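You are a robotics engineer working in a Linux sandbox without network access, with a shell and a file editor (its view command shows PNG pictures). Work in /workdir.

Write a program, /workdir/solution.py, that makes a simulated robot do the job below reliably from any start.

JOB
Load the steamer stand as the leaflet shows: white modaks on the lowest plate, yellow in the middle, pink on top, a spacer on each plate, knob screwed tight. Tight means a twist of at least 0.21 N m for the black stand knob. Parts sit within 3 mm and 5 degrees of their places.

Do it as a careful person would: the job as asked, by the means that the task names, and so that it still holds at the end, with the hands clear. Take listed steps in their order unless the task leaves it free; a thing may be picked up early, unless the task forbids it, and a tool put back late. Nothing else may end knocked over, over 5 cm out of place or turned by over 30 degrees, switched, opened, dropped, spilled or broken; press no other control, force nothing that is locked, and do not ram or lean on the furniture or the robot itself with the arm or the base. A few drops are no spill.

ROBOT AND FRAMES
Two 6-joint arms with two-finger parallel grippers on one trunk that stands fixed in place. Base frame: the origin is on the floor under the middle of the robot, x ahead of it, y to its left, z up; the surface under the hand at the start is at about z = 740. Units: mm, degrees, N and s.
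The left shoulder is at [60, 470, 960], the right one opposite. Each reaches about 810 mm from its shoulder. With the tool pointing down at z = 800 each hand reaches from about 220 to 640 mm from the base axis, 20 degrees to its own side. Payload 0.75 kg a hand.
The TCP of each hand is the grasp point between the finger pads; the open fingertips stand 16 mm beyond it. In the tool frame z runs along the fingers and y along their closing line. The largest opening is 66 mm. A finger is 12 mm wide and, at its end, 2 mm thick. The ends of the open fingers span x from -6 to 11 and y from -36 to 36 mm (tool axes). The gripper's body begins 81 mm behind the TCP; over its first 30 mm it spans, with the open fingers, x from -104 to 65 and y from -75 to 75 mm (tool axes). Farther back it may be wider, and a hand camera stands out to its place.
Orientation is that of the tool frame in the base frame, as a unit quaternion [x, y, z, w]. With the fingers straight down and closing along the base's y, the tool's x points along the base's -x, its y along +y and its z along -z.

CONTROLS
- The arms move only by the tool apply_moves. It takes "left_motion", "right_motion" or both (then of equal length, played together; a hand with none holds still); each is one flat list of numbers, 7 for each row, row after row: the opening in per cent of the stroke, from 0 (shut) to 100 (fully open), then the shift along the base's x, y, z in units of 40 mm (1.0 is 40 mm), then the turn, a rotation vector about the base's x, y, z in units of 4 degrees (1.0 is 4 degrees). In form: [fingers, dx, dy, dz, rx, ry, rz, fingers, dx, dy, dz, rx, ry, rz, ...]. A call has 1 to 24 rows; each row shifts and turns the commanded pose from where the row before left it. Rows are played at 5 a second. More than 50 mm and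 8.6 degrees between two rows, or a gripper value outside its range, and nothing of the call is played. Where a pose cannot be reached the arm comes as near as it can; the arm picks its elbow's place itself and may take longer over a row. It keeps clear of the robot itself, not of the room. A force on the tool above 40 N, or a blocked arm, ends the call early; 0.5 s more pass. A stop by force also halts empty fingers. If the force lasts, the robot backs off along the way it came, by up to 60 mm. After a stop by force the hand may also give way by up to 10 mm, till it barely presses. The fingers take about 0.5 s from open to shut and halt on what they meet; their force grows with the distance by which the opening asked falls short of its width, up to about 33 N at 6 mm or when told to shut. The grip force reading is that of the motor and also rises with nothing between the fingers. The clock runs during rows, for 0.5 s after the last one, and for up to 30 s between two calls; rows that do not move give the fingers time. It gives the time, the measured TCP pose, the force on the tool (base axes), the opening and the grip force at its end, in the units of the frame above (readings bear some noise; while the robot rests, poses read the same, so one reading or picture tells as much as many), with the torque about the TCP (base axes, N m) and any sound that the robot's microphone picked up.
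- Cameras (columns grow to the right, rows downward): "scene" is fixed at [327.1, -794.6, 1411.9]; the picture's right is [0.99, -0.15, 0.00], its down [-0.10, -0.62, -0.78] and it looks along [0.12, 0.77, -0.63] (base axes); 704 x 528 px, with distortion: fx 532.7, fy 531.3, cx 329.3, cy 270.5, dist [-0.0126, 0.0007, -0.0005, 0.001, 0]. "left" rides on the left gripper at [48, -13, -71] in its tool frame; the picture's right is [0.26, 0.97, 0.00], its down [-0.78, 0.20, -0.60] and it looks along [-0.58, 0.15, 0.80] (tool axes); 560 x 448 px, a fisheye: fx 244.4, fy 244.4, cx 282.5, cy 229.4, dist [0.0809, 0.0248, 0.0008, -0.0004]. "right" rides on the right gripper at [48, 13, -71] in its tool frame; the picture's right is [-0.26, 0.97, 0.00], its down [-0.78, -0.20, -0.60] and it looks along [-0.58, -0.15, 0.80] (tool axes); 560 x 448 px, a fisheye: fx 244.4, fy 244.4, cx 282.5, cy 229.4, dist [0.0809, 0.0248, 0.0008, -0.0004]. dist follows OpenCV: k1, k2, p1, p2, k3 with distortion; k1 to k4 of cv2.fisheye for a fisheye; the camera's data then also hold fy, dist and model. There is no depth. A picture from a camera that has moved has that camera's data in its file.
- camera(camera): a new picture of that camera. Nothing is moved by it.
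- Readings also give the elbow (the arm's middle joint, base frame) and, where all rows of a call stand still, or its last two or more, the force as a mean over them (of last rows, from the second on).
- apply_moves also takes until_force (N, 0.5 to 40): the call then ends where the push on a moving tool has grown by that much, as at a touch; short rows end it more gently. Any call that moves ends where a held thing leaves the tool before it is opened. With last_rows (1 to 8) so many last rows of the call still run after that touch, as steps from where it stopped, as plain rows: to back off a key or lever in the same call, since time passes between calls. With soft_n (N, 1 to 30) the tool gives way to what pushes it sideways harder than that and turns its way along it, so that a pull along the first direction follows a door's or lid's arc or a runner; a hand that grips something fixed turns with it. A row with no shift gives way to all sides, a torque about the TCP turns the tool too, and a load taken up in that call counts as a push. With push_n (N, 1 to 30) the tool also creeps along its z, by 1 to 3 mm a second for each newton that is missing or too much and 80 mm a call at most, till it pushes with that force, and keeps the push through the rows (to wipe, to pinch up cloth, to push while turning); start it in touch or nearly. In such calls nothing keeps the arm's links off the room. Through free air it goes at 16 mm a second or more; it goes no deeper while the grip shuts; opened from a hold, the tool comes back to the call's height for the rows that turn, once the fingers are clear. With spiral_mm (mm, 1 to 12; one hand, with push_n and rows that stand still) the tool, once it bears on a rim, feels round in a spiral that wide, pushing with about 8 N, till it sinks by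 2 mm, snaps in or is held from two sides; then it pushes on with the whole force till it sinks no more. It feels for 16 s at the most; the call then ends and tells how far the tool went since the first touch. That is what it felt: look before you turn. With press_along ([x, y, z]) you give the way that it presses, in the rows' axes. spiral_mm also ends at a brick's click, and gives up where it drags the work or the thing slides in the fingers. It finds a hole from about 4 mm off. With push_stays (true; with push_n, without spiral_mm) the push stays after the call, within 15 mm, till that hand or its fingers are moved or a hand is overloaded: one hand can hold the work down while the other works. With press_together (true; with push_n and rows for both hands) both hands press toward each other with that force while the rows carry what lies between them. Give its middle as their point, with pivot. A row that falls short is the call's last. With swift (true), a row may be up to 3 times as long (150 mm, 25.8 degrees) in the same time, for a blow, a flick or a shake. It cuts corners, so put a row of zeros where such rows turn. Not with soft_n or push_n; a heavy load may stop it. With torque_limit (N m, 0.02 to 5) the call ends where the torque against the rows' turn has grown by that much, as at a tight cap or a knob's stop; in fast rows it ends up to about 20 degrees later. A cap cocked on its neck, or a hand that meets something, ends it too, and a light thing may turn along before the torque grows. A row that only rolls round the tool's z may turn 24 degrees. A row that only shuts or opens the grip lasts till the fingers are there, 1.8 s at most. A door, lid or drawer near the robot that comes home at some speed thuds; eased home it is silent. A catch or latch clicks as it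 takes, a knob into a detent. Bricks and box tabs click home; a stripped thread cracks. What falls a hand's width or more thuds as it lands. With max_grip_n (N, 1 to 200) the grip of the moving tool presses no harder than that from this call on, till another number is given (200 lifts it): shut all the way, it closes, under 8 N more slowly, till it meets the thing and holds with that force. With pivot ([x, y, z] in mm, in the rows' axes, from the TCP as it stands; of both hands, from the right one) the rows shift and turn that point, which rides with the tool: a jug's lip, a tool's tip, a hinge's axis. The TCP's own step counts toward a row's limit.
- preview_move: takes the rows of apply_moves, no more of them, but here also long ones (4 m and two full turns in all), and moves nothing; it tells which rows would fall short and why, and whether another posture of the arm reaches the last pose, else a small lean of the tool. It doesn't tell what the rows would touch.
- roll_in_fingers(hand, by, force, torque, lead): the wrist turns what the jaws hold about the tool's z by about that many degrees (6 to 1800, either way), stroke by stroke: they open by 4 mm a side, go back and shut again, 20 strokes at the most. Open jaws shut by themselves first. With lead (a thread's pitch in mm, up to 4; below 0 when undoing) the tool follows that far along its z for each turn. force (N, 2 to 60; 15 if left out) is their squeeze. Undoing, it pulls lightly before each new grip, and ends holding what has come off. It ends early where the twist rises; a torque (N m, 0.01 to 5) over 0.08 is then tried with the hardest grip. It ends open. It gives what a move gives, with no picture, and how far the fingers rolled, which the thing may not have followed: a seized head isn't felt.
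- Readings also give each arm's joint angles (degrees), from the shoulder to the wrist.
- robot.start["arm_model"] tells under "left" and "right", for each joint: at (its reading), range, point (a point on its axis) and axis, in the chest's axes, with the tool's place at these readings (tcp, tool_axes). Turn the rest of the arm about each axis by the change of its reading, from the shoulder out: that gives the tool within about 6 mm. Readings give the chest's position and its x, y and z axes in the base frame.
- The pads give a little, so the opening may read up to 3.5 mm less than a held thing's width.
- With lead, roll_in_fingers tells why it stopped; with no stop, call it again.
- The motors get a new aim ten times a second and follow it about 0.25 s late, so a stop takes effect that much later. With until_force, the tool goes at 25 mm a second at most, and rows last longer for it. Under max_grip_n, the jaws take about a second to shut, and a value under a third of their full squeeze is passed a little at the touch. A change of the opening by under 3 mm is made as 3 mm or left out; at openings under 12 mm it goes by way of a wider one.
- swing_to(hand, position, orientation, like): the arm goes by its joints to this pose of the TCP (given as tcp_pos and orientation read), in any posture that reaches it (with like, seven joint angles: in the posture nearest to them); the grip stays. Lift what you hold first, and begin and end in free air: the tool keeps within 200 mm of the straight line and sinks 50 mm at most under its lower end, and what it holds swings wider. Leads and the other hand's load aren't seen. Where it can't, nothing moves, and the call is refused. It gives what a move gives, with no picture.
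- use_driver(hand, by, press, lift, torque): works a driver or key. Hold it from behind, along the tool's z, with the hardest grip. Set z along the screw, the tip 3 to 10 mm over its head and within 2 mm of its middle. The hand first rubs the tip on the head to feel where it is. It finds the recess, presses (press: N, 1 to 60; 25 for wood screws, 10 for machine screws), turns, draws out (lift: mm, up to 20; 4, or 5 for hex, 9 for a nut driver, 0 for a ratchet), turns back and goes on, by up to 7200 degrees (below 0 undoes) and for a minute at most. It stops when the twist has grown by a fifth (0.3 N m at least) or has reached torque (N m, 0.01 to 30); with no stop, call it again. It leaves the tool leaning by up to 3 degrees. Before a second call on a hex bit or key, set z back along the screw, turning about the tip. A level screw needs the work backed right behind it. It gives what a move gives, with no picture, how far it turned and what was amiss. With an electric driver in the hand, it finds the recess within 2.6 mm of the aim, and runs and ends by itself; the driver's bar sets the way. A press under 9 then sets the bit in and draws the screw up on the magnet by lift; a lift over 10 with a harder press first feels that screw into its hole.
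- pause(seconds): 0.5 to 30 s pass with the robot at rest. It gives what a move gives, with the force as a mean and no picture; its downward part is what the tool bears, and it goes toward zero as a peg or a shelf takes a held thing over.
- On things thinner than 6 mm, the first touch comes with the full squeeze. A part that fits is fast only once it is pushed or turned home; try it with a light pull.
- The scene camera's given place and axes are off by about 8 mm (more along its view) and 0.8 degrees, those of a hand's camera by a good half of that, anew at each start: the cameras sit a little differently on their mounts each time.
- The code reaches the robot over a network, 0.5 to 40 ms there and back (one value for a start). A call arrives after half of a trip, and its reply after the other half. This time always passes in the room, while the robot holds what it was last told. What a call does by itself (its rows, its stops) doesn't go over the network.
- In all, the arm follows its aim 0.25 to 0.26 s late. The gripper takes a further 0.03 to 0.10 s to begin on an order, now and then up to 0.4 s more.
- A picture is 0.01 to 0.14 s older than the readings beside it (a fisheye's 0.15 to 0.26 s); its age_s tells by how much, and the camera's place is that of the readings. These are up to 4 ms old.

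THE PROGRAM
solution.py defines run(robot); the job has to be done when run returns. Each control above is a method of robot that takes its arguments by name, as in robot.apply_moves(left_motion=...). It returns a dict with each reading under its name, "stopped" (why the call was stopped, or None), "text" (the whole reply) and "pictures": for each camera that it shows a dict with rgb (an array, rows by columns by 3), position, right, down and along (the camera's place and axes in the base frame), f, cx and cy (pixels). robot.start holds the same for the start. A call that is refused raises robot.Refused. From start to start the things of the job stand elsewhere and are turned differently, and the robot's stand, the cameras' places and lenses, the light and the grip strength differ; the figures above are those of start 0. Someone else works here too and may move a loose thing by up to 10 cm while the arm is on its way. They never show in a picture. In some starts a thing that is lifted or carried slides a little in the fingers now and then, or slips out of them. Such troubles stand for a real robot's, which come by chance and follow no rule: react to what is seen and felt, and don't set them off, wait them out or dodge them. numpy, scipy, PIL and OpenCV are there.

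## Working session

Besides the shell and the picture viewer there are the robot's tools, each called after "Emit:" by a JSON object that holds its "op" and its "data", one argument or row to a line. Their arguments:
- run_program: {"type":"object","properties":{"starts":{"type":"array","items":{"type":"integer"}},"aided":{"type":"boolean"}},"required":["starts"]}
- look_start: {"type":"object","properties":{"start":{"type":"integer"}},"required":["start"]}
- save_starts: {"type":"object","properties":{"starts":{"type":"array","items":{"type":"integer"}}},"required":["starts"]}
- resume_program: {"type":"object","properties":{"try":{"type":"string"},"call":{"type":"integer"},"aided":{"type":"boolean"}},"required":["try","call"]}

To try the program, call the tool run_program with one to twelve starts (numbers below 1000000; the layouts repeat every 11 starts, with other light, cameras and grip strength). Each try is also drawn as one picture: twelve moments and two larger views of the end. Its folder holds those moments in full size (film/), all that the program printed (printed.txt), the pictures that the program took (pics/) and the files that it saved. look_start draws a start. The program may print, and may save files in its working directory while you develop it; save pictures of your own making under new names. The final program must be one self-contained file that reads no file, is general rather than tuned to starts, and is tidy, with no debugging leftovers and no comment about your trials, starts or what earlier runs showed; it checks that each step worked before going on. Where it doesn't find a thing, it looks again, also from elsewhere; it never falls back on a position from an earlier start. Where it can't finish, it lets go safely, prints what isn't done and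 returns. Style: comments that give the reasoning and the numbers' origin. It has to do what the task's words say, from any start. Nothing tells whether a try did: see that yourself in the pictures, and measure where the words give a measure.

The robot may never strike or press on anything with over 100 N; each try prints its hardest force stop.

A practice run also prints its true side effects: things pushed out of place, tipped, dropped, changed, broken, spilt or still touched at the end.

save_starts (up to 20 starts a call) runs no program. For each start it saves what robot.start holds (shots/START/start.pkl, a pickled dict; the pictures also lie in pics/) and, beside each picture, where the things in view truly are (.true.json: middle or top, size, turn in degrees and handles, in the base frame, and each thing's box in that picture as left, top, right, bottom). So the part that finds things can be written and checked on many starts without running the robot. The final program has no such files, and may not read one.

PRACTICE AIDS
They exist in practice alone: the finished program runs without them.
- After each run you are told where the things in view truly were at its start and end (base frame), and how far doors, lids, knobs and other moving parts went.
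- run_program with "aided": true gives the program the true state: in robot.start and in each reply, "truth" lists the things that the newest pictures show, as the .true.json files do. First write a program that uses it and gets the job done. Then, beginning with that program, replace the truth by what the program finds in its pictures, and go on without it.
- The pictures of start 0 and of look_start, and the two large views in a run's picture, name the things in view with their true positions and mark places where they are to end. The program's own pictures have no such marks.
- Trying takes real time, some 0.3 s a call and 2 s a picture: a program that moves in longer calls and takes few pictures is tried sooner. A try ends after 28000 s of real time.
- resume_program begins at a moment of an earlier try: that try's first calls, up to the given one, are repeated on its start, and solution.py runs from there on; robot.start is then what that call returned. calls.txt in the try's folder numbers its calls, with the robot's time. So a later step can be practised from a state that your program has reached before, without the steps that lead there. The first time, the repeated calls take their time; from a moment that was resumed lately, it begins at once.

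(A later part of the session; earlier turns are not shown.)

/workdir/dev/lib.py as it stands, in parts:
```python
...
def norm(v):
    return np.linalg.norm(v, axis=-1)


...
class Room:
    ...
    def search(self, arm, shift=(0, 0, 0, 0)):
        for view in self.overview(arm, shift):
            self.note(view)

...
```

```bash
cd /workdir; cat src/a_geom.py src/b_arm.py
```

```text
import contextlib
import functools
import heapq
import itertools
import time

import cv2
import numpy as np
from scipy.linalg import block_diag
from scipy.ndimage import map_coordinates
from scipy.optimize import linear_sum_assignment
from scipy.spatial.transform import Rotation

DEG = np.pi / 180
UP = np.array([0., 0., 1.])
TABLE = 740.
TRUNK_FRONT, TRUNK_TOP = 215., 855.   # the robot's own base beside the table, with 15 mm to spare


class Trouble(Exception):
    """A step that cannot be finished; the text says why."""


# ---------------------------------------------------------------- geometry

def rx(a):
    c, s = np.cos(a * DEG), np.sin(a * DEG)
    return np.array([[1, 0, 0], [0, c, -s], [0, s, c]])


def ry(a):
    c, s = np.cos(a * DEG), np.sin(a * DEG)
    return np.array([[c, 0, s], [0, 1, 0], [-s, 0, c]])


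def rz(a):
    c, s = np.cos(a * DEG), np.sin(a * DEG)
    return np.array([[c, -s, 0], [s, c, 0], [0, 0, 1]])


def turn(vector):
    """The matrix of a rotation vector in degrees."""
    return cv2.Rodrigues(np.asarray(vector, float) * DEG)[0]


def rotvec(R):
    return Rotation.from_matrix(R).as_rotvec(degrees=True)


def skew(v):
    return np.array([[0, -v[2], v[1]], [v[2], 0, -v[0]], [-v[1], v[0], 0]])


def norm(v):
    return np.linalg.norm(v, axis=-1)


def unit(v):
    return v / np.maximum(norm(v), 1e-9)[..., None]


def wrap(angle, period=360.):
    return (angle + period / 2) % period - period / 2


def bearing(v):
    return np.arctan2(v[1], v[0]) / DEG


def toward(heading):
    return rz(heading)[:, 0]


def lean(R):
    """How far a thing's axis is off the vertical, in degrees."""
    return np.arccos(np.clip(R[2, 2], -1, 1)) / DEG


def at_height(p, z):
    return np.array([p[0], p[1], z], float)


def pointing(heading, tilt, roll=0.):
    """Tool orientation: fingers down, their tips swung out by tilt toward heading."""
    return rz(heading) @ ry(180 - tilt) @ rz(roll)


def ring(radius, z, n):
    a = np.arange(n) * 2 * np.pi / n
    return np.column_stack([radius * np.cos(a), radius * np.sin(a), np.full(n, float(z))])


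# -------------------------------------------------------------- kinematics
# Link lengths and ranges are those of robot.start["arm_model"]. The left arm's
# first, fourth and sixth joints count the other way round.

SHOULDER = {'left': np.array([60., 470., 960.]), 'right': np.array([60., -470., 960.])}
JOINT_SIGN = {'left': np.array([-1, 1, 1, -1, 1, -1.]), 'right': np.ones(6)}
UPPER_ARM, FOREARM, HAND = np.array([59.55, 0., 300.]), 300., 199.8
WRIST_TO_TOOL = np.array([[0, 0, 1], [0, 1, 0], [-1, 0, 0.]])
JOINT_LOW = np.array([-175, -104, 2, -175, -105, -175.])
JOINT_HIGH = np.array([175, 70, 178, 175, 126, 175.])


def chain(side, q):
    """TCP, tool axes, and a point and the axis of each joint, for an ideal arm."""
    R1 = rz(q[0])
    R2 = R1 @ ry(q[1])
    R3 = R2 @ ry(q[2] - 90)
    R4 = R3 @ rx(q[3])
    R5 = R4 @ ry(q[4])
    shoulder = SHOULDER[side]
    elbow = shoulder + R2 @ UPPER_ARM
    wrist = elbow + R3[:, 0] * FOREARM
    return (wrist + R5[:, 0] * HAND, R5 @ rx(q[5]) @ WRIST_TO_TOOL,
            np.array([shoulder, shoulder, elbow, wrist, wrist, wrist]),
            np.array([UP, R1[:, 1], R1[:, 1], R3[:, 0], R4[:, 1], R5[:, 0]]))


def jacobian(points, axes, at):
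    """Shift of the point at (mm) and turn (degrees) for a degree about each axis."""
    return np.vstack([np.cross(axes, at - points).T * DEG, axes.T])


def ideal_joints(side, p, R):
    """Joint angles of an ideal arm for a tool pose, elbow up and wrist bent down; or None."""
    w = p - R[:, 2] * HAND - SHOULDER[side]
    upper = norm(UPPER_ARM)
    c = (w @ w - upper ** 2 - FOREARM ** 2) / (2 * upper * FOREARM)
    if abs(c) > 1:
        return None
    bend, crank = np.arccos(c), np.arctan2(UPPER_ARM[0], UPPER_ARM[2])
    rise = np.arctan2(FOREARM * np.sin(bend), upper + FOREARM * c)
    q1, q2, q3 = bearing(w), (np.arctan2(norm(w[:2]), w[2]) - rise - crank) / DEG, (bend + crank) / DEG
    M = (rz(q1) @ ry(q2 + q3 - 90)).T @ R @ WRIST_TO_TOOL.T
    return np.array([q1, q2, q3, np.arctan2(M[1, 0], -M[2, 0]) / DEG,
                     np.arccos(np.clip(M[0, 0], -1, 1)) / DEG, np.arctan2(M[0, 1], M[0, 2]) / DEG])


def read_joints(side, reply):
    """Joint readings come in tenths of a degree; the TCP and elbow readings sharpen them."""
    q = np.array(reply[side + '_joint angles'])[[0, 1, 3, 4, 5, 6]] * JOINT_SIGN[side]
    p, R, points, axes = chain(side, q)
    J = jacobian(points, axes, p)
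    read_R = Rotation.from_quat(reply[side + '_orientation']).as_matrix()
    rows = [J[:3] / .1, J[3:] / .05, jacobian(points, axes, points[2])[:3] * [1, 1, 0, 0, 0, 0] / .1,
            np.eye(6) / .035]
    gaps = [(reply[side + '_tcp_pos'] - p) / .1, rotvec(read_R @ R.T) / .05,
            (reply[side + '_elbow'] - points[2]) / .1, np.zeros(6)]
    return q + np.linalg.lstsq(np.vstack(rows), np.concatenate(gaps), rcond=None)[0]


class Build:
    """One arm as it really is: x holds the zero errors of its six joints, the shift and tilt of
    its mount, and the shift and turn of its camera on the hand."""

    # Spread of these errors: the hand lies 2 to 6 degrees and a centimetre or two off its
    # readings, the camera about 5 mm and half a degree off its given place.
    SPREAD = np.array([1.5, 1.5, 2, 3, 3, 3, 10, 10, 8, .4, .4, 4, 4, 4, .5, .5, .5])

    def __init__(self, side, start):
        self.side = side
        self.x = np.zeros(len(self.SPREAD))
        p, R = chain(side, read_joints(side, start))[:2]
        picture = start['pictures'][side]
        self.lens_p = (picture['position'] - p) @ R
        self.lens_R = R.T @ picture_axes(picture)
        self.balance = white_balance(picture['rgb'])

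    def base(self):
        tilt = turn([*self.x[9:11], 0])
        return SHOULDER[self.side] + self.x[6:9] - tilt @ SHOULDER[self.side], tilt

    def chain(self, q):
        p, R, points, axes = chain(self.side, q + self.x[:6])
        shift, tilt = self.base()
        return tilt @ p + shift, tilt @ R, points @ tilt.T + shift, axes @ tilt.T

    def tool(self, q):
        return self.chain(q)[:2]

    def joints(self, p, R):
        """The readings at which the tool truly has this pose, or None."""
        shift, tilt = self.base()
        q = ideal_joints(self.side, (p - shift) @ tilt, tilt.T @ R)
        return None if q is None else q - self.x[:6]

    def lens(self):
        """The camera's pose in the tool frame."""
        return self.lens_p + self.x[11:14], turn(self.x[14:17]) @ self.lens_R

    def camera(self, q):
        """The camera's pose in the room, and how it shifts and turns with each entry of x."""
        p, R, points, axes = self.chain(q)
        lens_p, lens_R = self.lens()
        eye = p + R @ lens_p
        J = np.zeros((6, len(self.x)))
        J[:, :6] = jacobian(points, axes, eye)
        J[:3, 6:9] = np.eye(3)
        J[:, 9:11] = jacobian(points[:2], np.eye(3)[:2], eye)
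        J[:3, 11:14] = J[3:, 14:17] = R
        return eye, R @ lens_R, J


def picture_axes(picture):
    axes = np.column_stack([picture['right'], picture['down'], picture['along']])
    return Rotation.from_matrix(axes).as_matrix()


# ------------------------------------------------------------ moving an arm

class Arm:
    """Moves one arm to true poses in spite of its soft joints and their friction.

    A joint moves only once its command leads it by the friction's dead band, on top of the sag
    under gravity. So each joint's command leads in the way it has to go, and at the end of a
    move falls back to the middle of the band, where the joint stays put.
    """

    BAND = np.array([.25, .7, .4, .16, .16, .28])      # degrees of lag in a slow move
    SCATTER = np.array([.1, .12, .25, .17, .17, .2])   # how far from its aim a joint then stops
    STROKE = 66.

    def __init__(self, robot, side):
        self.robot, self.side = robot, side
        self.build = Build(side, robot.start)
        self.grip = 100.
        self.payload = 0.
        # The part in the fingers, its pose in the tool frame, and where and how it was taken.
        self.held = self.hold = self.origin = None
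        self.bias = np.zeros(6)
        self.command, self.adrift = None, True
        self.note(robot.start)

    def note(self, reply):
        self.reply = reply
        self.q = read_joints(self.side, reply)
        self.opening = reply[self.side + '_opening']
        return reply

    def pose(self):
        return self.build.tool(self.q)

    def sag(self, q):
        """Degrees that each joint hangs below its command: lever arms times stiffness."""
        p, _, points, axes = chain(self.side, q)
        elbow, wrist, tip = (np.cross(at - points, -UP) @ axes.T for at in (points[2], points[3], p))
        own = np.array([0, 2.2 * elbow[1, 1] + 1.43 * tip[1, 1], 1.95 * wrist[2, 2],
                        2.4 * tip[3, 3], 2.4 * tip[4, 4], 0])
        return (own + self.payload * np.array([0, 2.2, 3, 8, 8, 0]) * np.diag(tip)) / 1000 - self.bias

    def call(self, control, **arguments):
        try:
            return self.note(control(**arguments))
        except self.robot.Refused as refusal:
            self.adrift = True
            raise Trouble(f'a move of the {self.side} arm was refused: {refusal}') from None

    def anchor(self):
        """Rows are steps from a commanded pose that is never reported: set it outright."""
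        p, R = chain(self.side, self.q - self.sag(self.q))[:2]
        self.call(self.robot.swing_to, hand=self.side, position=p.tolist(),
                  orientation=Rotation.from_matrix(R).as_quat().tolist())
        self.command, self.adrift = (p, R), False

    def play(self, commands, **options):
        """Sends joint commands as rows. After a stop the arm holds its place, under a command that
        can only be guessed."""
        for first in range(0, len(commands), 24):
            rows, last = [], self.command
            for q in commands[first:first + 24]:
                p, R = chain(self.side, q)[:2]
                rows += [self.grip, *((p - last[0]) / 40), *(rotvec(R @ last[1].T) / 4)]
                last = p, R
            options[self.side + '_motion'] = [float(v) for v in rows]
            stopped = self.call(self.robot.apply_moves, **options)['stopped']
            if stopped:
                self.command, self.adrift = chain(self.side, self.q - self.sag(self.q))[:2], True
                raise Trouble(f'the {self.side} arm was stopped: {stopped}')
            self.command = last

    def follow(self, path, free=True):
        """Leads the joints along a path of readings, one a row. In free air the miss at its end
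        is due to the sag alone, and is learned."""
        start, commands, lead = self.q, [], np.zeros(6)
        for before, q in zip([start, *path], path):
            lead = np.where(np.abs(q - before) > 1e-3, np.sign(q - before), lead)
            commands.append(q - self.sag(q) + lead * self.BAND)
        commands += [commands[-1]] * 2 + [path[-1] - self.sag(path[-1])]
        self.play(commands)
        if free and not self.adrift:
            self.bias += .3 * np.abs(lead) * np.clip(path[-1] - self.q, -.6, .6)

    def joints(self, p, R):
        q = self.build.joints(p, R)
        if q is None or np.any(q < JOINT_LOW) or np.any(q > JOINT_HIGH):
            raise Trouble(f'the {self.side} arm cannot reach {np.round(p)}')
        return q

    def paced(self, waypoints, speed):
        """Rows along joint waypoints, speeding up and slowing down gently. A row makes at most
        speed mm and a fifth as many degrees, which leaves room for the lead within its limits."""
        waypoints = np.array(waypoints)
        poses = [chain(self.side, q)[:2] for q in waypoints]
        steps = [max(norm(b[0] - a[0]), 5 * norm(rotvec(b[1] @ a[1].T)), 2.5 * np.abs(v - u).max(), 1e-6)
                 for a, b, u, v in zip(poses, poses[1:], waypoints, waypoints[1:])]
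        length = np.r_[0, np.cumsum(steps)]
        n = int(np.ceil(length[-1] / speed)) + (4 if length[-1] > 4 else 0)
        rate = np.minimum(np.minimum(np.arange(1, n + 1), np.arange(n, 0, -1) - .5), 3.5)
        marks = np.cumsum(rate) / rate.sum() * length[-1]
        return list(np.column_stack([np.interp(marks, length, joint) for joint in waypoints.T]))

    def line(self, p, R=None, speed=25., free=True):
        """Moves the TCP in a straight line."""
        p0, R0 = self.pose()
        swing = np.zeros(3) if R is None else rotvec(R @ R0.T)
        n = int(max(norm(p - p0) / 10, norm(swing) / 3)) + 1
        way = [self.joints(p0 + (p - p0) * k / n, turn(swing * k / n) @ R0) for k in range(1, n + 1)]
        self.follow(self.paced([self.q, *way], speed), free)

    def sweep(self, way, speed=30.):
        """Moves by the joints through the waypoints; for free air only."""
        fine = [q for a, b in zip(way, way[1:]) for q in np.linspace(a, b, int(np.abs(b - a).max() / 4) + 2)[1:]]
        self.follow(self.paced([self.q, *fine], speed))

    def miss(self, p, R, point=np.zeros(3)):
        """How far a point of the tool and the tool's axes are from their places at pose p, R."""
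        now_p, now_R = self.pose()
        return np.r_[p + R @ point - now_p - now_R @ point, rotvec(R @ now_R.T)]

    def nudge(self, p, R, tolerance, point=np.zeros(3), free=True):
        """One small step toward a pose. Each joint that moves adds its scatter, so only the
        set of joints moves that promises the least miss."""
        scale = 1 / np.array(tolerance, float)[[0, 0, 1, 2, 2, 3]]
        now_p, now_R, points, axes = self.build.chain(self.q)
        J = jacobian(points, axes, now_p + now_R @ point) * scale[:, None]
        miss, options = self.miss(p, R, point) * scale, []
        for used in itertools.product([0., 1.], repeat=6):
            A = J * used
            step = np.linalg.solve(A.T @ A + .02 * np.eye(6), A.T @ miss)
            options.append((np.sum((miss - A @ step) ** 2) + .5 * np.sum((A * self.SCATTER) ** 2), step))
        step = min(options[1:], key=lambda option: option[0])[1]
        n = int(norm((J @ step / scale)[:3]) / 2) + 1
        self.follow([self.q + step * k / n for k in range(1, n + 1)], free)

    def settle(self, p, R, tolerance=(.7, 1.5, 1., 2.), point=np.zeros(3), tries=8):
        """Nudges till the miss is within tolerance: mm across, mm in height, degrees of lean,
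        degrees about the vertical."""
        for left in range(tries, -1, -1):
            miss = self.miss(p, R, point)
            if np.all(np.array([norm(miss[:2]), abs(miss[2]), norm(miss[3:5]), abs(miss[5])]) < tolerance):
                return True
            if left:
                self.nudge(p, R, tolerance, point)
        return False

    def sink(self, depth, wiggle=0.):
        """Goes down by the shoulder alone, so that no other joint adds its scatter. A wiggle of
        so many mm, once round in eight rows, keeps the swing and the elbow from sticking, so that
        a funnel can steer the hand."""
        p, _, points, axes = self.build.chain(self.q)
        J, n = jacobian(points, axes, p), 16 if wiggle else int(abs(depth) / 1.5) + 1
        share = np.arange(1, n + 1) / n
        path = np.tile(self.q, (n, 1))
        path[:, 0] += wiggle * np.sin(4 * np.pi * share) / norm(J[:2, 0])
        path[:, 1] -= depth * share / J[2, 1]
        path[:, 2] += wiggle * np.cos(4 * np.pi * share) * (share < 1) / norm(J[:3, 2])
        self.follow(list(path), False)

    def roll(self, to, pace, stance):
        """Turns the last joint alone by pace degrees a row, the others being commanded to stance.
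        Gives the twist then read about the vertical."""
        angles = np.linspace(self.q[5], to, int(abs(to - self.q[5]) / pace) + 2)
        self.play([np.r_[stance[:5], angle] for angle in [*angles, to]])
        return self.reply[self.side + '_moment'][2]

    def look(self):
        """A picture is a quarter of a second old, so the arm first comes to rest."""
        time.sleep(.4)
        return View(self.robot.camera(camera=self.side)['pictures'][self.side], self.build, self.q, self.opening)

    def fingers(self, width, rows=4, **options):
        """Opens or shuts to this width in mm while the arm rests."""
        self.grip = float(np.clip(100 * width / self.STROKE, 0, 100))
        self.play([self.q - self.sag(self.q)] * rows, **options)
        return self.opening
```

```bash
cd /workdir; ls runs | tail -12; awk -F'[][ ]' '$2>=800 && $2<=1100' runs/029_start28/trace.txt | cut -c1-210 | head -150
```

```text
028_start17
028_start18
028_start22
028_start24
028_start27
028_start28
029_start18
029_start23
029_start25
029_start26
029_start27
029_start28
[800 1604s]    roll 150 149.7 [318.5 -23.2 948.2] M 0.14 30.7
[801 1605s]    roll 150 149.7 [318.5 -23.2 948.2] M 0.03 30.7
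[803 1610s]    roll -150 -149.8 [319.2 -21.1 950.5] M -0.07 43.7
[805 1613s]    settle True 2 [-0.2  0.4 -0.3  0.4  0.1 -0.2]
[806 1614s]    shut 30.9 20.6 q [  60.   34.   60.    2.   85. -150.]
[807 1616s]    roll -145 -145.6 [317.7 -22.5 949.6] M 0.11 30.9
[808 1617s]    roll -121 -121.4 [317.6 -22.3 949.5] M 0.16 30.9
[809 1619s]    roll -96 -96.8 [317.7 -22.  949.5] M 0.11 30.9
[810 1621s]    roll -72 -72.3 [317.9 -21.6 949.1] M 0.13 30.9
[811 1622s]    roll -47 -48.0 [318.1 -21.6 949. ] M 0.11 30.9
[812 1624s]    roll -23 -24.0 [318.7 -21.7 949.2] M 0.14 30.9
[813 1626s]    roll 1 0.3 [319.  -21.8 949. ] M 0.15 30.9
[814 1628s]    roll 25 24.5 [319.  -21.8 948.9] M 0.17 30.9
[815 1629s]    roll 50 49.0 [319.1 -22.2 948.8] M 0.17 30.9
[816 1631s]    roll 74 73.3 [318.9 -22.5 948.7] M 0.13 30.9
[817 1633s]    roll 98 97.3 [318.9 -22.7 948.8] M 0.13 30.9
[818 1634s]    roll 122 121.6 [318.5 -22.8 948.6] M 0.11 30.9
[819 1636s]    roll 147 146.0 [318.2 -23.  948.1] M 0.12 30.9
[820 1637s]    roll 146 146.0 [318.3 -23.  948.2] M -0.12 30.9
[822 1642s]    roll -150 -149.8 [318.6 -22.3 948.8] M -0.09 43.9
[823 1644s]    settle True 1 [-0.1 -0.3 -0.1  0.2  0.1  0. ]
[824 1645s]    shut 30.4 19.9 q [  60.   34.   60.    2.   85. -150.]
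[825 1646s]    roll -145 -145.5 [317.9 -22.1 949.3] M 0.15 30.4
[826 1648s]    roll -120 -121.5 [317.9 -22.  949.2] M 0.15 30.4
[827 1650s]    roll -97 -97.6 [318.1 -21.8 949.1] M 0.16 30.2
[828 1651s]    roll -73 -73.8 [318.3 -21.7 949. ] M 0.31 30.2
[829 1653s]    roll -69 -69.8 [318.4 -21.7 949. ] M 0.29 30.2
[830 1654s]    roll -65 -65.9 [318.4 -21.6 949. ] M 0.28 30.2
[831 1655s]    roll -61 -62.2 [318.4 -21.7 948.8] M 0.32 30.2
[832 1656s]    roll -57 -58.7 [318.4 -21.7 948.8] M 0.32 30.2
[833 1657s]    roll -54 -55.0 [318.4 -21.7 948.8] M 0.38 30.2
[834 1658s]    roll -50 -51.3 [318.4 -21.6 948.9] M 0.44 30.2
[835 1659s]    roll -46 -47.6 [318.5 -21.7 948.8] M 0.44 30.4
[836 1660s]    roll -43 -44.0 [318.4 -22.3 948.9] M 0.45 30.4
[837 1662s]    roll -39 -40.3 [318.8 -23.1 949.2] M 0.44 30.7
[838 1663s]    roll -35 -36.5 [318.6 -24.1 949.2] M 0.38 30.9
[839 1664s]    roll -32 -32.6 [318.5 -24.8 949. ] M 0.32 30.4
[840 1665s]    roll -28 -29.2 [318.2 -25.3 948.9] M 0.28 30.2
[841 1666s]    roll -24 -25.5 [317.5 -25.6 948.7] M 0.34 29.9
[842 1667s]    roll -20 -21.6 [317.2 -25.5 948.7] M 0.17 29.9
[843 1669s]    roll 3 2.0 [316.5 -23.3 948.6] M 0.24 30.7
[844 1670s]    roll 7 5.8 [315.7 -23.7 948.4] M 0.36 30.4
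[845 1671s]    roll 11 9.7 [315.1 -23.4 948.5] M 0.24 29.9
[846 1672s]    roll 15 13.7 [312.9 -22.  948.2] M 0.15 29.9
[847 1674s]    roll 39 37.2 [314.6 -20.2 948.1] M 0.43 30.7
[848 1675s]    roll 42 40.8 [313.8 -20.1 948.2] M 0.18 30.7
[849 1677s]    roll 66 64.6 [307.4 -18.2 948. ] M 0.25 28.6
[850 1678s]    roll 70 68.7 [306.7 -17.3 948.1] M 0.09 27.6
[851 1680s]    roll 94 92.8 [302.4 -11.2 948.1] M 0.21 20.3
[851 1680s] TROUBLE the knob has left the fingers
[852 1680s] recover
[856 1690s] search right
[866 1708s] thread knob 
[868 1710s] tighten
[869 1712s] knob_height
[871 1716s]    see_plate<knob_height plate [315.4 -19.1 873.8] lean 0.2 d [-2.3  3.7 -0.3 -0.1  0.1 -4.2] holes 20 | est-true [-0.2  0.7 -0.2] tilt 0
[871 1716s]    knob_height<tighten knob [315.5 -19.2 926.6] lean 0.3 d [ 0.  -0.  -3.2  0.1  0.1 -0. ] seen 1.00 share 0.59 fill 1.00 | est-true [-0.   0.5  0.6] tilt 0
[871 1716s]  -> knob_height 0.8444545424143541
[873 1722s]    roll -150 -149.6 [316.4 -19.6 955.7] M -0.06 44.2
[874 1724s]    settle True 1 [ 0.7 -0.2  1.9  0.5 -0.8 -0.1]
[875 1725s]    shut 30.2 20.2 q [  61.   35.   59.    3.   86. -150.]
[876 1726s]    roll -145 -145.5 [316.2 -19.  947.2] M 0.43 30.7
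[877 1728s]    roll -141 -141.3 [317.2 -18.7 947.4] M 0.35 30.7
[878 1729s]    roll -136 -137.2 [318.4 -18.8 947.2] M 0.25 30.7
[879 1730s]    roll -132 -132.9 [319.6 -18.8 947. ] M 0.24 30.2
[880 1731s]    roll -128 -128.8 [320.8 -19.1 947.3] M 0.24 29.9
[881 1732s]    roll -124 -124.9 [321.6 -19.3 947.2] M 0.34 29.4
[882 1733s]    roll -120 -120.4 [321.4 -19.6 947.2] M 0.24 29.6
[883 1734s]    roll -115 -116.1 [320.6 -19.7 947.1] M 0.36 29.6
[884 1735s]    roll -111 -112.0 [321.3 -20.1 947.2] M 0.3 29.6
[885 1736s]    roll -107 -107.7 [322.1 -20.8 947.3] M 0.14 29.1
[886 1738s]    roll -83 -83.1 [325.2 -27.  946.3] M 0.12 25.7
[886 1738s] TROUBLE the knob has left the fingers
[887 1738s] recover
[892 1750s] search right
[902 1769s] thread knob 
[904 1771s] tighten
[905 1772s] knob_height
[907 1776s]    see_plate<knob_height plate [315.3 -19.2 874.1] lean 0.1 d [-0.1 -0.1  0.3 -0.  -0.2 -0.2] holes 21 | est-true [-0.3  0.6  0.1] tilt 0
[907 1776s]    knob_height<tighten knob [315.3 -19.3 927.1] lean 0.2 d [ 0.1 -0.  -3.   0.1  0.  -0. ] seen 1.00 share 0.73 fill 1.00 | est-true [-0.3  0.4  1.1] tilt 0
[907 1776s]  -> knob_height 1.0358375122753571
[909 1782s]    roll -150 -149.7 [315.7 -20.3 954. ] M -0.09 43.7
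[910 1784s]    settle True 1 [-0.4 -0.3  0.2  0.3 -0.1  0.2]
[911 1785s]    shut 29.9 20.1 q [  61.   35.   59.    2.   86. -150.]
[912 1786s]    roll -145 -145.4 [316.6 -18.9 948.7] M 0.44 30.4
[913 1788s]    roll -140 -141.1 [317.7 -18.5 948.7] M 0.41 30.7
[914 1789s]    roll -136 -136.8 [318.6 -18.6 948.7] M 0.21 30.7
[915 1790s]    roll -132 -132.6 [319.8 -18.8 948.8] M 0.24 30.2
[916 1791s]    roll -128 -128.2 [320.9 -19.2 949. ] M 0.28 29.6
[917 1792s]    roll -123 -124.3 [321.9 -19.7 949. ] M 0.38 29.4
[918 1793s]    roll -119 -119.8 [323.1 -19.8 948.9] M 0.32 29.4
[919 1794s]    roll -115 -115.5 [324.1 -20.9 949.1] M 0.29 28.9
[920 1796s]    roll -110 -111.1 [325.  -21.8 948.9] M 0.19 27.8
[921 1798s]    roll -86 -86.6 [330.1 -29.8 948.6] M 0.22 18.7
[921 1798s] TROUBLE the knob has left the fingers
[922 1798s] recover
[927 1810s] search right
[937 1829s] thread knob 
[939 1831s] tighten
[940 1832s] knob_height
[942 1837s]    see_plate<knob_height plate [315.5 -19.4 874.1] lean 0.2 d [ 0.2 -0.2  0.   0.   0.1 -0.4] holes 21 | est-true [-0.1  0.3  0.1] tilt 0
[942 1837s]    knob_height<tighten knob [315.5 -19.6 927.2] lean 0.2 d [ 0.1 -0.1 -2.9  0.1  0.  -0. ] seen 1.00 share 0.56 fill 1.00 | est-true [-0.   0.1  1.2] tilt 0
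[942 1837s]  -> knob_height 1.0888857494391502
[944 1842s]    roll -150 -149.5 [315.6 -20.8 953.2] M -0.06 43.7
[945 1844s]    settle True 1 [-0.3 -0.2 -1.6 -0.  -0.1  0. ]
[946 1846s]    shut 30.7 19.9 q [  61.   34.   60.    2.   86. -150.]
[947 1847s]    roll -145 -145.3 [315.9 -19.3 950.5] M 0.33 30.7
[948 1848s]    roll -140 -141.1 [316.7 -18.9 950.4] M 0.38 30.9
[949 1849s]    roll -136 -137.0 [317.6 -19.1 950.5] M 0.39 31.2
[950 1850s]    roll -132 -132.8 [318.9 -19.1 950.5] M 0.24 30.9
[951 1851s]    roll -128 -128.5 [319.9 -19.3 950.4] M 0.2 30.4
[952 1852s]    roll -123 -124.3 [320.9 -19.7 950.5] M 0.32 30.2
[953 1853s]    roll -119 -119.7 [322.1 -20.1 950.5] M 0.11 29.9
[954 1855s]    roll -95 -95.2 [327.  -25.5 950.8] M 0.24 25.2
[954 1855s] TROUBLE the knob has left the fingers
[955 1855s] recover
[960 1867s] search right
[970 1886s] thread knob 
[972 1888s] tighten
[973 1889s] knob_height
[975 1894s]    see_plate<knob_height plate [315.5 -19.4 874.1] lean 0.3 d [ 0.   0.   0.1  0.  -0.2 -0.2] holes 21 | est-true [-0.   0.4  0.1] tilt 0
[975 1894s]    knob_height<tighten knob [315.5 -19.7 927.3] lean 0.3 d [ 0.2 -0.1 -2.8  0.1  0.  -0. ] seen 1.00 share 0.47 fill 1.00 | est-true [-0.1  0.   1.3] tilt 0
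[975 1894s]  -> knob_height 1.2100708789475263
[977 1899s]    roll -150 -149.8 [315.6 -19.3 955.3] M -0.06 44.2
[978 1901s]    settle True 1 [ 0.4  0.7 -1.9  0.4 -0.3 -0. ]
[979 1903s]    shut 30.7 19.9 q [  61.   34.   59.    2.   86. -150.]
[980 1904s]    roll -145 -145.6 [315.2 -19.6 950.9] M 0.29 30.7
[981 1905s]    roll -141 -141.8 [316.4 -19.4 950.9] M 0.37 30.9
[982 1906s]    roll -137 -137.4 [317.3 -19.3 950.9] M 0.39 30.9
[983 1907s]    roll -132 -133.1 [318.3 -19.2 951.2] M 0.3 30.9
[984 1908s]    roll -128 -128.8 [319.3 -19.9 951.2] M 0.22 30.7
[985 1910s]    roll -124 -124.6 [320.7 -20.3 951.2] M 0.34 30.4
[986 1911s]    roll -120 -120.5 [321.8 -20.5 951.2] M 0.43 30.2
[987 1912s]    roll -115 -116.2 [322.9 -21.  951.2] M 0.32 29.6
[988 1913s]    roll -111 -112.0 [323.8 -21.7 951.2] M 0.21 29.1
[989 1914s]    roll -107 -107.8 [324.2 -22.6 951.2] M 0.32 28.3
[990 1915s]    roll -103 -103.8 [325.3 -23.2 951. ] M 0.42 27.8
[991 1916s]    roll -99 -99.9 [325.7 -24.3 950.9] M 0.35 27.3
[992 1917s]    roll -95 -95.3 [326.1 -25.6 950.7] M 0.09 26.3
[992 1917s] TROUBLE the knob has left the fingers
[993 1917s] recover
[998 1929s] search right
[1008 1948s] thread knob 
[1010 1950s] tighten
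[1011 1951s] knob_height
[1013 1956s]    see_plate<knob_height plate [315.4 -19.9 874. ] lean 0.1 d [-0.1 -0.5 -0.1 -0.1  0.2 -0.7] holes 21 | est-true [-0.1  0.8  0. ] tilt 0
[1013 1956s]    knob_height<tighten knob [315.6 -20.2 926.7] lean 0.3 d [ 0.1 -0.1 -3.3  0.1  0.1  0. ] seen 1.00 share 0.55 fill 1.00 | est-true [0.1 0.6 0.7] tilt 0
[1013 1956s]  -> knob_height 0.7239015183508428
[1015 1961s]    roll -150 -149.7 [316.7 -19.  952.1] M -0.08 44.2
[1017 1964s]    settle True 2 [-0.7 -0.5  0.4  0.3 -0.4 -0.3]
```

```bash
cd /workdir; awk -F'[][ ]' '$2>=1017' runs/029_start28/trace.txt | cut -c1-160 | head -50; ls runs/029_start28; for s in 18 23 25 26 27 28; do echo == $s; cat runs/029_start$s/printed.txt | cut -c1-200; grep -E "roll" runs/029_start$s/trace.txt | tail -14 | awk '{printf "%s:%s/%s ", $5, $(NF-1), $NF} END {print ""}'; grep "shut" runs/029_start$s/trace.txt | tail -1; done
```

```text
[1017 1964s]    settle True 2 [-0.7 -0.5  0.4  0.3 -0.4 -0.3]
[1018 1966s]    shut 29.9 20.3 q [  61.   35.   59.    2.   86. -150.]
[1019 1967s]    roll -145 -146.3 [315.7 -20.1 948.7] M 0.49 29.9
[1020 1968s]    roll -141 -142.4 [316.2 -19.8 948.7] M 0.45 30.2
[1021 1969s]    roll -142 -142.3 [316.4 -19.6 948.4] M 0.07 30.2
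[1023 1973s] knob_height
[1026 1980s]    see_plate<knob_height plate [315.3 -20.  873.8] lean 0.2 d [-0.1 -0.  -0.2 -0.  -0.1 -0. ] holes 22 | est-true [-0.2  0.8 -0.2] tilt 0
[1026 1980s]    knob_height<tighten knob [315.3 -20.2 926.8] lean 0.3 d [ 0.1 -0.1 -3.   0.2  0.  -0. ] seen 1.00 share 0.75 fill 1.00 | est-true [-0.2  0.5  0.
[1026 1980s]  -> knob_height 1.020334945583997
[1028 1986s] CHECKPOINT 11 MB 337 cpu 79
calls.txt
film
film.png
log.pkl
pics
printed.txt
solution.py
state_1.py
state_10.py
state_11.py
state_2.py
state_3.py
state_4.py
state_5.py
state_6.py
state_7.py
state_8.py
state_9.py
trace.txt
== 18
102 the plate is not in the fingers as it should be
-94.9:0.12/30.4 -70.2:0.2/30.4 -65.4:0.21/30.4 -60.9:0.28/30.4 -56.3:0.31/30.4 -51.7:0.29/30.2 -47.1:0.22/29.9 -42.8:0.32/29.7 -38.3:0.32/29.5 -34.0:0.37/29.5 -29.4:0.39/29.5 -25.3:0.44/29.5 -21.3:0.52/29.5 -21.1:0.09/29.5 
[767 1588s]    shut 30.4 33.3 q [  61.   35.   59.   -2.   88. -149.]
== 23
138 the spacer is not where it was
109.8:0.05/30.8 134.7:0.11/30.8 150.2:0.07/30.8 150.3:0.1/30.8 -149.3:-0.1/43.7 -143.5:0.12/30.4 -118.0:0.12/30.4 -92.7:0.17/30.4 -67.6:0.32/30.4 -62.8:0.4/30.4 -58.2:0.42/30.4 -53.5:0.44/30.4 -49.3:0.5/30.4 -49.1:0.15/30.4 
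[787 1584s]    shut 30.4 32.9 q [  61.   34.   62.   -0.   82. -149.]
== 25
-149.7:-0.07/43.6 -145.2:0.14/30.8 -120.8:0.13/30.8 -96.5:0.17/30.8 -72.4:0.29/30.8 -68.2:0.29/30.8 -64.0:0.33/30.8 -60.2:0.34/30.8 -56.3:0.37/30.8 -52.2:0.32/30.6 -47.8:0.17/30.0 -24.4:0.51/29.6 -21.0:0.64/29.6 -20.9:0.03/29.6 
[807 1654s]    shut 30.8 33.0 q [  58.   33.   61.    3.   90. -149.]
== 26
111 the left arm was stopped: stopped in row 6 (left hand): the held thing
-150.2:-0.1/43.8 -146.3:0.19/29.8 -122.3:0.13/29.8 -98.4:0.17/29.5 -74.6:0.27/29.5 -71.0:0.23/29.5 -67.1:0.3/29.5 -63.3:0.32/29.5 -59.6:0.35/29.5 -55.7:0.39/29.5 -51.9:0.4/29.5 -48.3:0.46/29.5 -44.7:0.49/29.5 -44.8:-0.21/29.5 
[813 1637s]    shut 29.8 32.9 q [  62.   33.   64.   -1.   82. -150.]
== 27
83 the left arm was stopped: stopped in row 7 (left hand): the held thing
-95.1:0.1/30.8 -70.3:0.17/30.8 -45.8:0.3/30.8 -41.5:0.38/30.8 -37.3:0.4/30.8 -32.8:0.45/31.2 -28.5:0.39/31.2 -23.8:0.32/31.2 -18.9:0.2/30.4 -14.2:0.21/30.0 -9.9:0.41/29.6 -5.5:0.47/29.6 -1.3:0.47/29.6 -1.2:0.21/29.6 
[767 1540s]    shut 30.8 20.1 q [  60.   33.   62.    0.   86. -149.]
== 28
851 the knob has left the fingers
886 the knob has left the fingers
921 the knob has left the fingers
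954 the knob has left the fingers
992 the knob has left the fingers
-133.1:0.3/30.9 -128.8:0.22/30.7 -124.6:0.34/30.4 -120.5:0.43/30.2 -116.2:0.32/29.6 -112.0:0.21/29.1 -107.8:0.32/28.3 -103.8:0.42/27.8 -99.9:0.35/27.3 -95.3:0.09/26.3 -149.7:-0.08/44.2 -146.3:0.49/29.9 -142.4:0.45/30.2 -142.3:0.07/30.2 
[1018 1966s]    shut 29.9 20.3 q [  61.   35.   59.    2.   86. -150.]
```

```bash
cd /workdir; for s in 18 23 25 26 27 28; do echo == $s; grep -E "placed" runs/029_start$s/trace.txt | sed 's/.*placed//' | cut -c1-100; done
```

```text
== 18
 [-0.4 -0.9 -0.2] True TRUE [-0.3 -0.3  0. ] tilt 0
 [-0.  -1.   0.2] True TRUE [ 0.3 -0.3  0. ] tilt 0
 [ 0.5 -0.5  0.2] True TRUE [ 0.6 -0.   0. ] tilt 0
 [-0.5 -1.   0.2] True TRUE [-1.  -0.4  0. ] tilt 0
 [-0.6 -0.2 -0.2] True TRUE [-1.  -0.8  0. ] tilt 0
 [ 0.6  0.2 -0.1] True TRUE [1.1 0.  0. ] tilt 0
 [ 0.4  1.3 -0. ] True TRUE [0.1 0.7 0. ] tilt 0
 [-0.9  0.3  0. ] True TRUE [-1.2 -0.5  0. ] tilt 0
 [-1.1  1.1  0. ] True TRUE [-1.2  1.4  0. ] tilt 0
 [-0.4  0.2  0.2] True TRUE [-0.8  0.7  0. ] tilt 0
 [-1.2 -0.7  0.1] True TRUE [-1.4 -1.2  0. ] tilt 0
 [-0.7  0.3  0.2] True TRUE [-0.5  0.   0. ] tilt 0
== 23
 [0.1 0.8 0.3] True TRUE [-0.3  1.   0. ] tilt 0
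 [ 0.3 -1.  -0.2] True TRUE [ 0.8 -0.7  0. ] tilt 0
 [-0.2  0.3  0.2] True TRUE [-0.8  0.7  0. ] tilt 0
 [ 0.7 -1.1  0. ] True TRUE [ 0.3 -1.   0. ] tilt 0
 [-0.3  0.4 -0.1] True TRUE [-0.2 -0.6  0. ] tilt 0
 [1.4 1.  0.1] True TRUE [1.6 0.8 0. ] tilt 0
 [ 2.2 -0.7  0. ] True TRUE [ 2.5 -0.6  0. ] tilt 0
 [ 1.7 -0.1 -0. ] True TRUE [ 1.6 -0.4  0. ] tilt 0
 [0.7 0.  0.2] True TRUE [1.2 0.4 0. ] tilt 0
 [-0.9  0.7  0. ] True TRUE [ -0.    0.4 -52. ] tilt 0
 [1.8 0.4 0.1] True TRUE [2.5 0.7 0. ] tilt 0
 [0.2 0.1 0.3] True TRUE [  1.9   0.3 -52. ] tilt 0
 [ 0.6 -0.3  0.3] True TRUE [  1.4   0.4 -52. ] tilt 0
== 25
 [-0.4  0.1 -0. ] True TRUE [-0.8  1.   0. ] tilt 0
 [-1.5  0.2  0.3] True TRUE [-1.7  0.4  0. ] tilt 0
 [-0.1  0.6  0.1] True TRUE [-0.   1.1  0. ] tilt 0
 [-1.9  0.4  0.2] True TRUE [-1.8  0.8  0. ] tilt 0
 [-2.4 -0.1 -0.2] True TRUE [-1.8 -0.   0. ] tilt 0
 [ 2.  -0.2 -0.1] True TRUE [ 2.2 -0.7  0. ] tilt 0
 [ 1.3  0.8 -0.1] True TRUE [2.  1.4 0. ] tilt 0
 [1.  0.1 0.1] True TRUE [1.5 1.  0. ] tilt 0
 [-0.5  0.3 -0.1] True TRUE [-0.2  0.4  0. ] tilt 0
 [-0.1 -1.3  0. ] True TRUE [  1.9  -0.  -52. ] tilt 0
 [ 0.5  0.5 -0. ] True TRUE [  3.5   0.4 -52. ] tilt 0
 [-0.7  1.   0. ] True TRUE [-1.2  1.2  0. ] tilt 0
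 [-0.5  0.6  0.2] True TRUE [ -0.4  -2.4 -52. ] tilt 0
== 26
 [ 0.9 -1.   0. ] True TRUE [ 1.9 -0.8  0. ] tilt 0
 [-0.5 -1.5 -0. ] True TRUE [-0.4 -1.2  0. ] tilt 0
 [-0.3  0.4 -0.1] True TRUE [0.1 0.3 0. ] tilt 0
 [-0.8  1.5  0.2] True TRUE [-0.   1.1  0. ] tilt 0
 [-0.6 -0.7 -0.2] True TRUE [-0.4 -1.7  0. ] tilt 0
 [-0.6 -0.6 -0.1] True TRUE [-1.2 -1.8  0. ] tilt 0
 [-0.6 -1.3  0.1] True TRUE [-0.8 -1.8  0. ] tilt 0
 [-0.7  0.9 -0.2] True TRUE [-1.1 -0.   0. ] tilt 0
 [ 0.7 -0.6  0. ] True TRUE [ -0.7   1.  -52. ] tilt 0
 [ 0.3 -0.6 -0. ] True TRUE [ -0.2  -0.  -52. ] tilt 0
 [ 0.5 -0.7  0.2] True TRUE [ -1.7   0.6 -52. ] tilt 0
 [-1.5  1.7  0.1] True TRUE [-1.6  1.7  0. ] tilt 0
 [-1.3  0.5  0.3] True TRUE [-1.   0.5  0. ] tilt 0
== 27
 [0.9 0.7 0. ] True TRUE [0.4 0.9 0. ] tilt 0
 [-0.  -0.5  0.1] True TRUE [-0.3 -0.8  0. ] tilt 0
 [-0.2 -0.8  0.2] True TRUE [-0.4 -1.   0. ] tilt 0
 [ 0.1 -0.4  0.1] True TRUE [-0.1  0.   0. ] tilt 0
 [-0.6 -0.8 -0.3] True TRUE [-0.7  0.1  0. ] tilt 0
 [ 0.1 -0.4 -0.2] True TRUE [1.1 0.4 0. ] tilt 0
 [ 0.5 -0.1  0.1] True TRUE [1.1 0.  0. ] tilt 0
 [ 0.6 -0.2 -0.2] True TRUE [ 0.7 -0.1  0. ] tilt 0
 [0.2 0.1 0.1] True TRUE [0.8 0.1 0. ] tilt 0
 [-0.3 -0.7  0.1] True TRUE [ -0.9  -0.5 -52. ] tilt 0
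 [-0.5 -0.4  0.1] True TRUE [  1.6  -0.7 -52. ] tilt 0
 [0.2 0.3 0.2] True TRUE [  0.4   0.7 -52. ] tilt 0
== 28
 [-0.7 -0.9 -0.1] True TRUE [-0.2 -0.   0. ] tilt 0
 [-2.   1.4  0.3] True TRUE [-1.6  1.3  0. ] tilt 0
 [-0.5 -0.1  0.1] True TRUE [ 0.  -0.2  0. ] tilt 0
 [-0.6  1.9  0.3] True TRUE [-0.3  1.9  0. ] tilt 0
 [-1.  -0.1  0. ] True TRUE [-1.1  1.   0. ] tilt 0
 [ 1.3 -0.7 -0.3] True TRUE [ 1.  -1.5  0. ] tilt 0
 [ 0.3 -0.2 -0.2] True TRUE [-0.2  0.8  0. ] tilt 0
 [ 0.6 -0.   0. ] True TRUE [0.4 0.2 0. ] tilt 0
 [ 1.1 -1.5  0.2] True TRUE [ 1.6 -1.   0. ] tilt 0
 [0.2 0.  0. ] True TRUE [  1.2   1.2 -52. ] tilt 0
 [0.4 0.4 0.1] True TRUE [0.6 1.  0. ] tilt 0
 [-0.1 -0.1  0. ] True TRUE [ -0.2   1.  -52. ] tilt 0
 [-0.2 -0.5  0.2] True TRUE [  0.8  -1.6 -52. ] tilt 0
```

```bash
cd /workdir; for s in 028_start17 028_start22 028_start24 028_start27 029_start18 029_start23 029_start25 029_start26 029_start27; do echo == $s; python3 - <<EOF
import re
L=open('runs/$s/trace.txt').read().split('\n')
i=max(k for k,l in enumerate(L) if l.endswith('] tighten'))
import numpy as np
strokes=[];cur=None
for l in L[i:]:
    if 'shut' in l: cur=[]; strokes.append(cur); F=l.split()[4]
    m=re.search(r'roll (\S+) (\S+) \[(.*)\] M (\S+) (\S+)',l)
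    if m and cur is not None and float(m[5])<40: cur.append((float(m[2]),*map(float,m[3].split()),float(m[4]),float(m[5])))
print('F',F,'wander',[round(float(np.linalg.norm(np.array(s)[:,1:3]-np.array(s)[0,1:3],axis=1).max()),1) for s in strokes],'open',[round(float(s[0][5]-np.array(s)[:,5].min()),1) for s in strokes])
s=np.array(strokes[-1]); print(' '.join('%.2f/%.1f'%(r[4],np.linalg.norm(r[1:3]-s[0,1:3])) for r in s))
EOF
done; grep -h "shut 2[01]\." runs/02[5-9]*/trace.txt | awk '{print int($5)}' | sort -n | uniq -c; head -3 runs/029_start28/calls.txt
```

```text
== 028_start17
F 29.1 wander [6.5, 2.7, 1.9, 3.1, 0.4, 1.2, 3.0, 3.2] open [0.4, 0.4, 0.1, 0.6, 0.4, 0.0, 0.1, 0.1]
0.11/0.0 0.16/1.0 0.14/1.7 0.19/2.4 0.31/2.5 0.29/2.5 0.35/2.5 0.33/2.7 0.43/3.0 0.40/3.0 0.42/3.0 0.45/3.0 0.51/3.2 -0.11/3.1
== 028_start22
F 30.9 wander [1.1, 0.8, 1.4, 0.7, 0.6, 0.3, 0.3, 1.8] open [0.4, 0.0, 0.8, 0.0, 0.0, 0.4, 0.4, 1.2]
0.15/0.0 0.18/0.4 0.18/0.8 0.27/1.4 0.27/1.4 0.32/1.4 0.30/1.6 0.38/1.6 0.34/1.7 0.27/1.3 0.26/1.1 0.38/1.2 0.41/1.3 0.49/1.5 0.52/1.6 0.04/1.8
== 028_start24
F 32.7 wander [3.2, 1.0, 0.6, 1.3, 0.8, 0.4, 0.4, 1.7] open [0.0, 0.4, 0.0, 0.0, 0.0, 0.0, 0.0, 0.7]
0.17/0.0 0.12/0.3 0.08/0.5 0.12/0.7 0.20/1.5 0.20/1.4 0.23/1.3 0.25/1.3 0.16/1.3 0.51/1.6 0.57/1.6 0.18/1.7
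== 028_start27
F 20.3 wander [1.7, 2.4, 1.7, 3.5, 1.1, 1.0, 4.2, 0.5] open [0.0, 0.0, 0.0, 0.8, 0.0, 0.0, 0.4, 1.2]
0.08/0.0 0.11/0.1 0.21/0.1 0.23/0.2 0.17/0.2 0.28/0.4 0.28/0.5 0.34/0.4 0.38/0.4 0.41/0.4 0.44/0.4 0.48/0.3 0.00/0.4
== 029_start18
F 33.3 wander [1.1, 0.4, 1.7, 1.2, 0.4, 2.5, 1.1, 0.6] open [0.5, 0.0, 0.5, 0.0, 0.2, 0.0, 0.2, 0.9]
0.11/0.0 0.13/0.2 0.12/0.3 0.20/0.4 0.21/0.4 0.28/0.4 0.31/0.4 0.29/0.4 0.22/0.4 0.32/0.3 0.32/0.4 0.37/0.3 0.39/0.6 0.44/0.6 0.52/0.6 0.09/0.6
== 029_start23
F 32.9 wander [0.8, 0.4, 0.9, 1.0, 1.1, 0.9, 1.3, 0.9] open [0.4, 0.4, 0.4, 0.0, 0.0, 0.8, 0.0, 0.0]
0.12/0.0 0.12/0.6 0.17/0.7 0.32/0.7 0.40/0.8 0.42/0.8 0.44/0.8 0.50/0.9 0.15/0.9
== 029_start25
F 33.0 wander [0.4, 0.3, 1.4, 1.7, 2.8, 1.3, 1.9, 0.3] open [0.0, 0.0, 0.8, 0.4, 0.2, 0.2, 0.8, 1.2]
0.14/0.0 0.13/0.0 0.17/0.1 0.29/0.3 0.29/0.2 0.33/0.3 0.34/0.3 0.37/0.3 0.32/0.3 0.17/0.3 0.51/0.3 0.64/0.2 0.03/0.2
== 029_start26
F 32.9 wander [0.4, 0.8, 0.9, 1.7, 0.6, 1.0, 1.6, 1.7] open [0.3, 0.0, 0.0, 0.0, 0.2, 0.0, 0.0, 0.3]
0.19/0.0 0.13/0.4 0.17/0.9 0.27/1.3 0.23/1.5 0.30/1.5 0.32/1.6 0.35/1.6 0.39/1.7 0.40/1.7 0.46/1.7 0.49/1.7 -0.21/1.6
== 029_start27
F 20.1 wander [0.4, 1.5, 1.7, 1.0, 1.7, 0.7, 1.9, 2.2] open [0.4, 0.4, 0.0, 0.4, 0.0, 0.8, 0.0, 1.2]
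0.11/0.0 0.09/0.1 0.10/0.0 0.17/0.0 0.30/0.1 0.38/0.1 0.40/0.1 0.45/0.5 0.39/0.5 0.32/0.2 0.20/0.9 0.21/2.2 0.41/1.0 0.47/1.0 0.47/1.3 0.21/1.6
      9 19
     12 20
      3 22
      9 23
      6 24
      3 25
      1 26
     14 28
     15 29
      6 30
      3 31
     42 32
     51 33
1 0.8 s swing_to
2 5.5 s apply_moves
3 6.2 s swing_to
```

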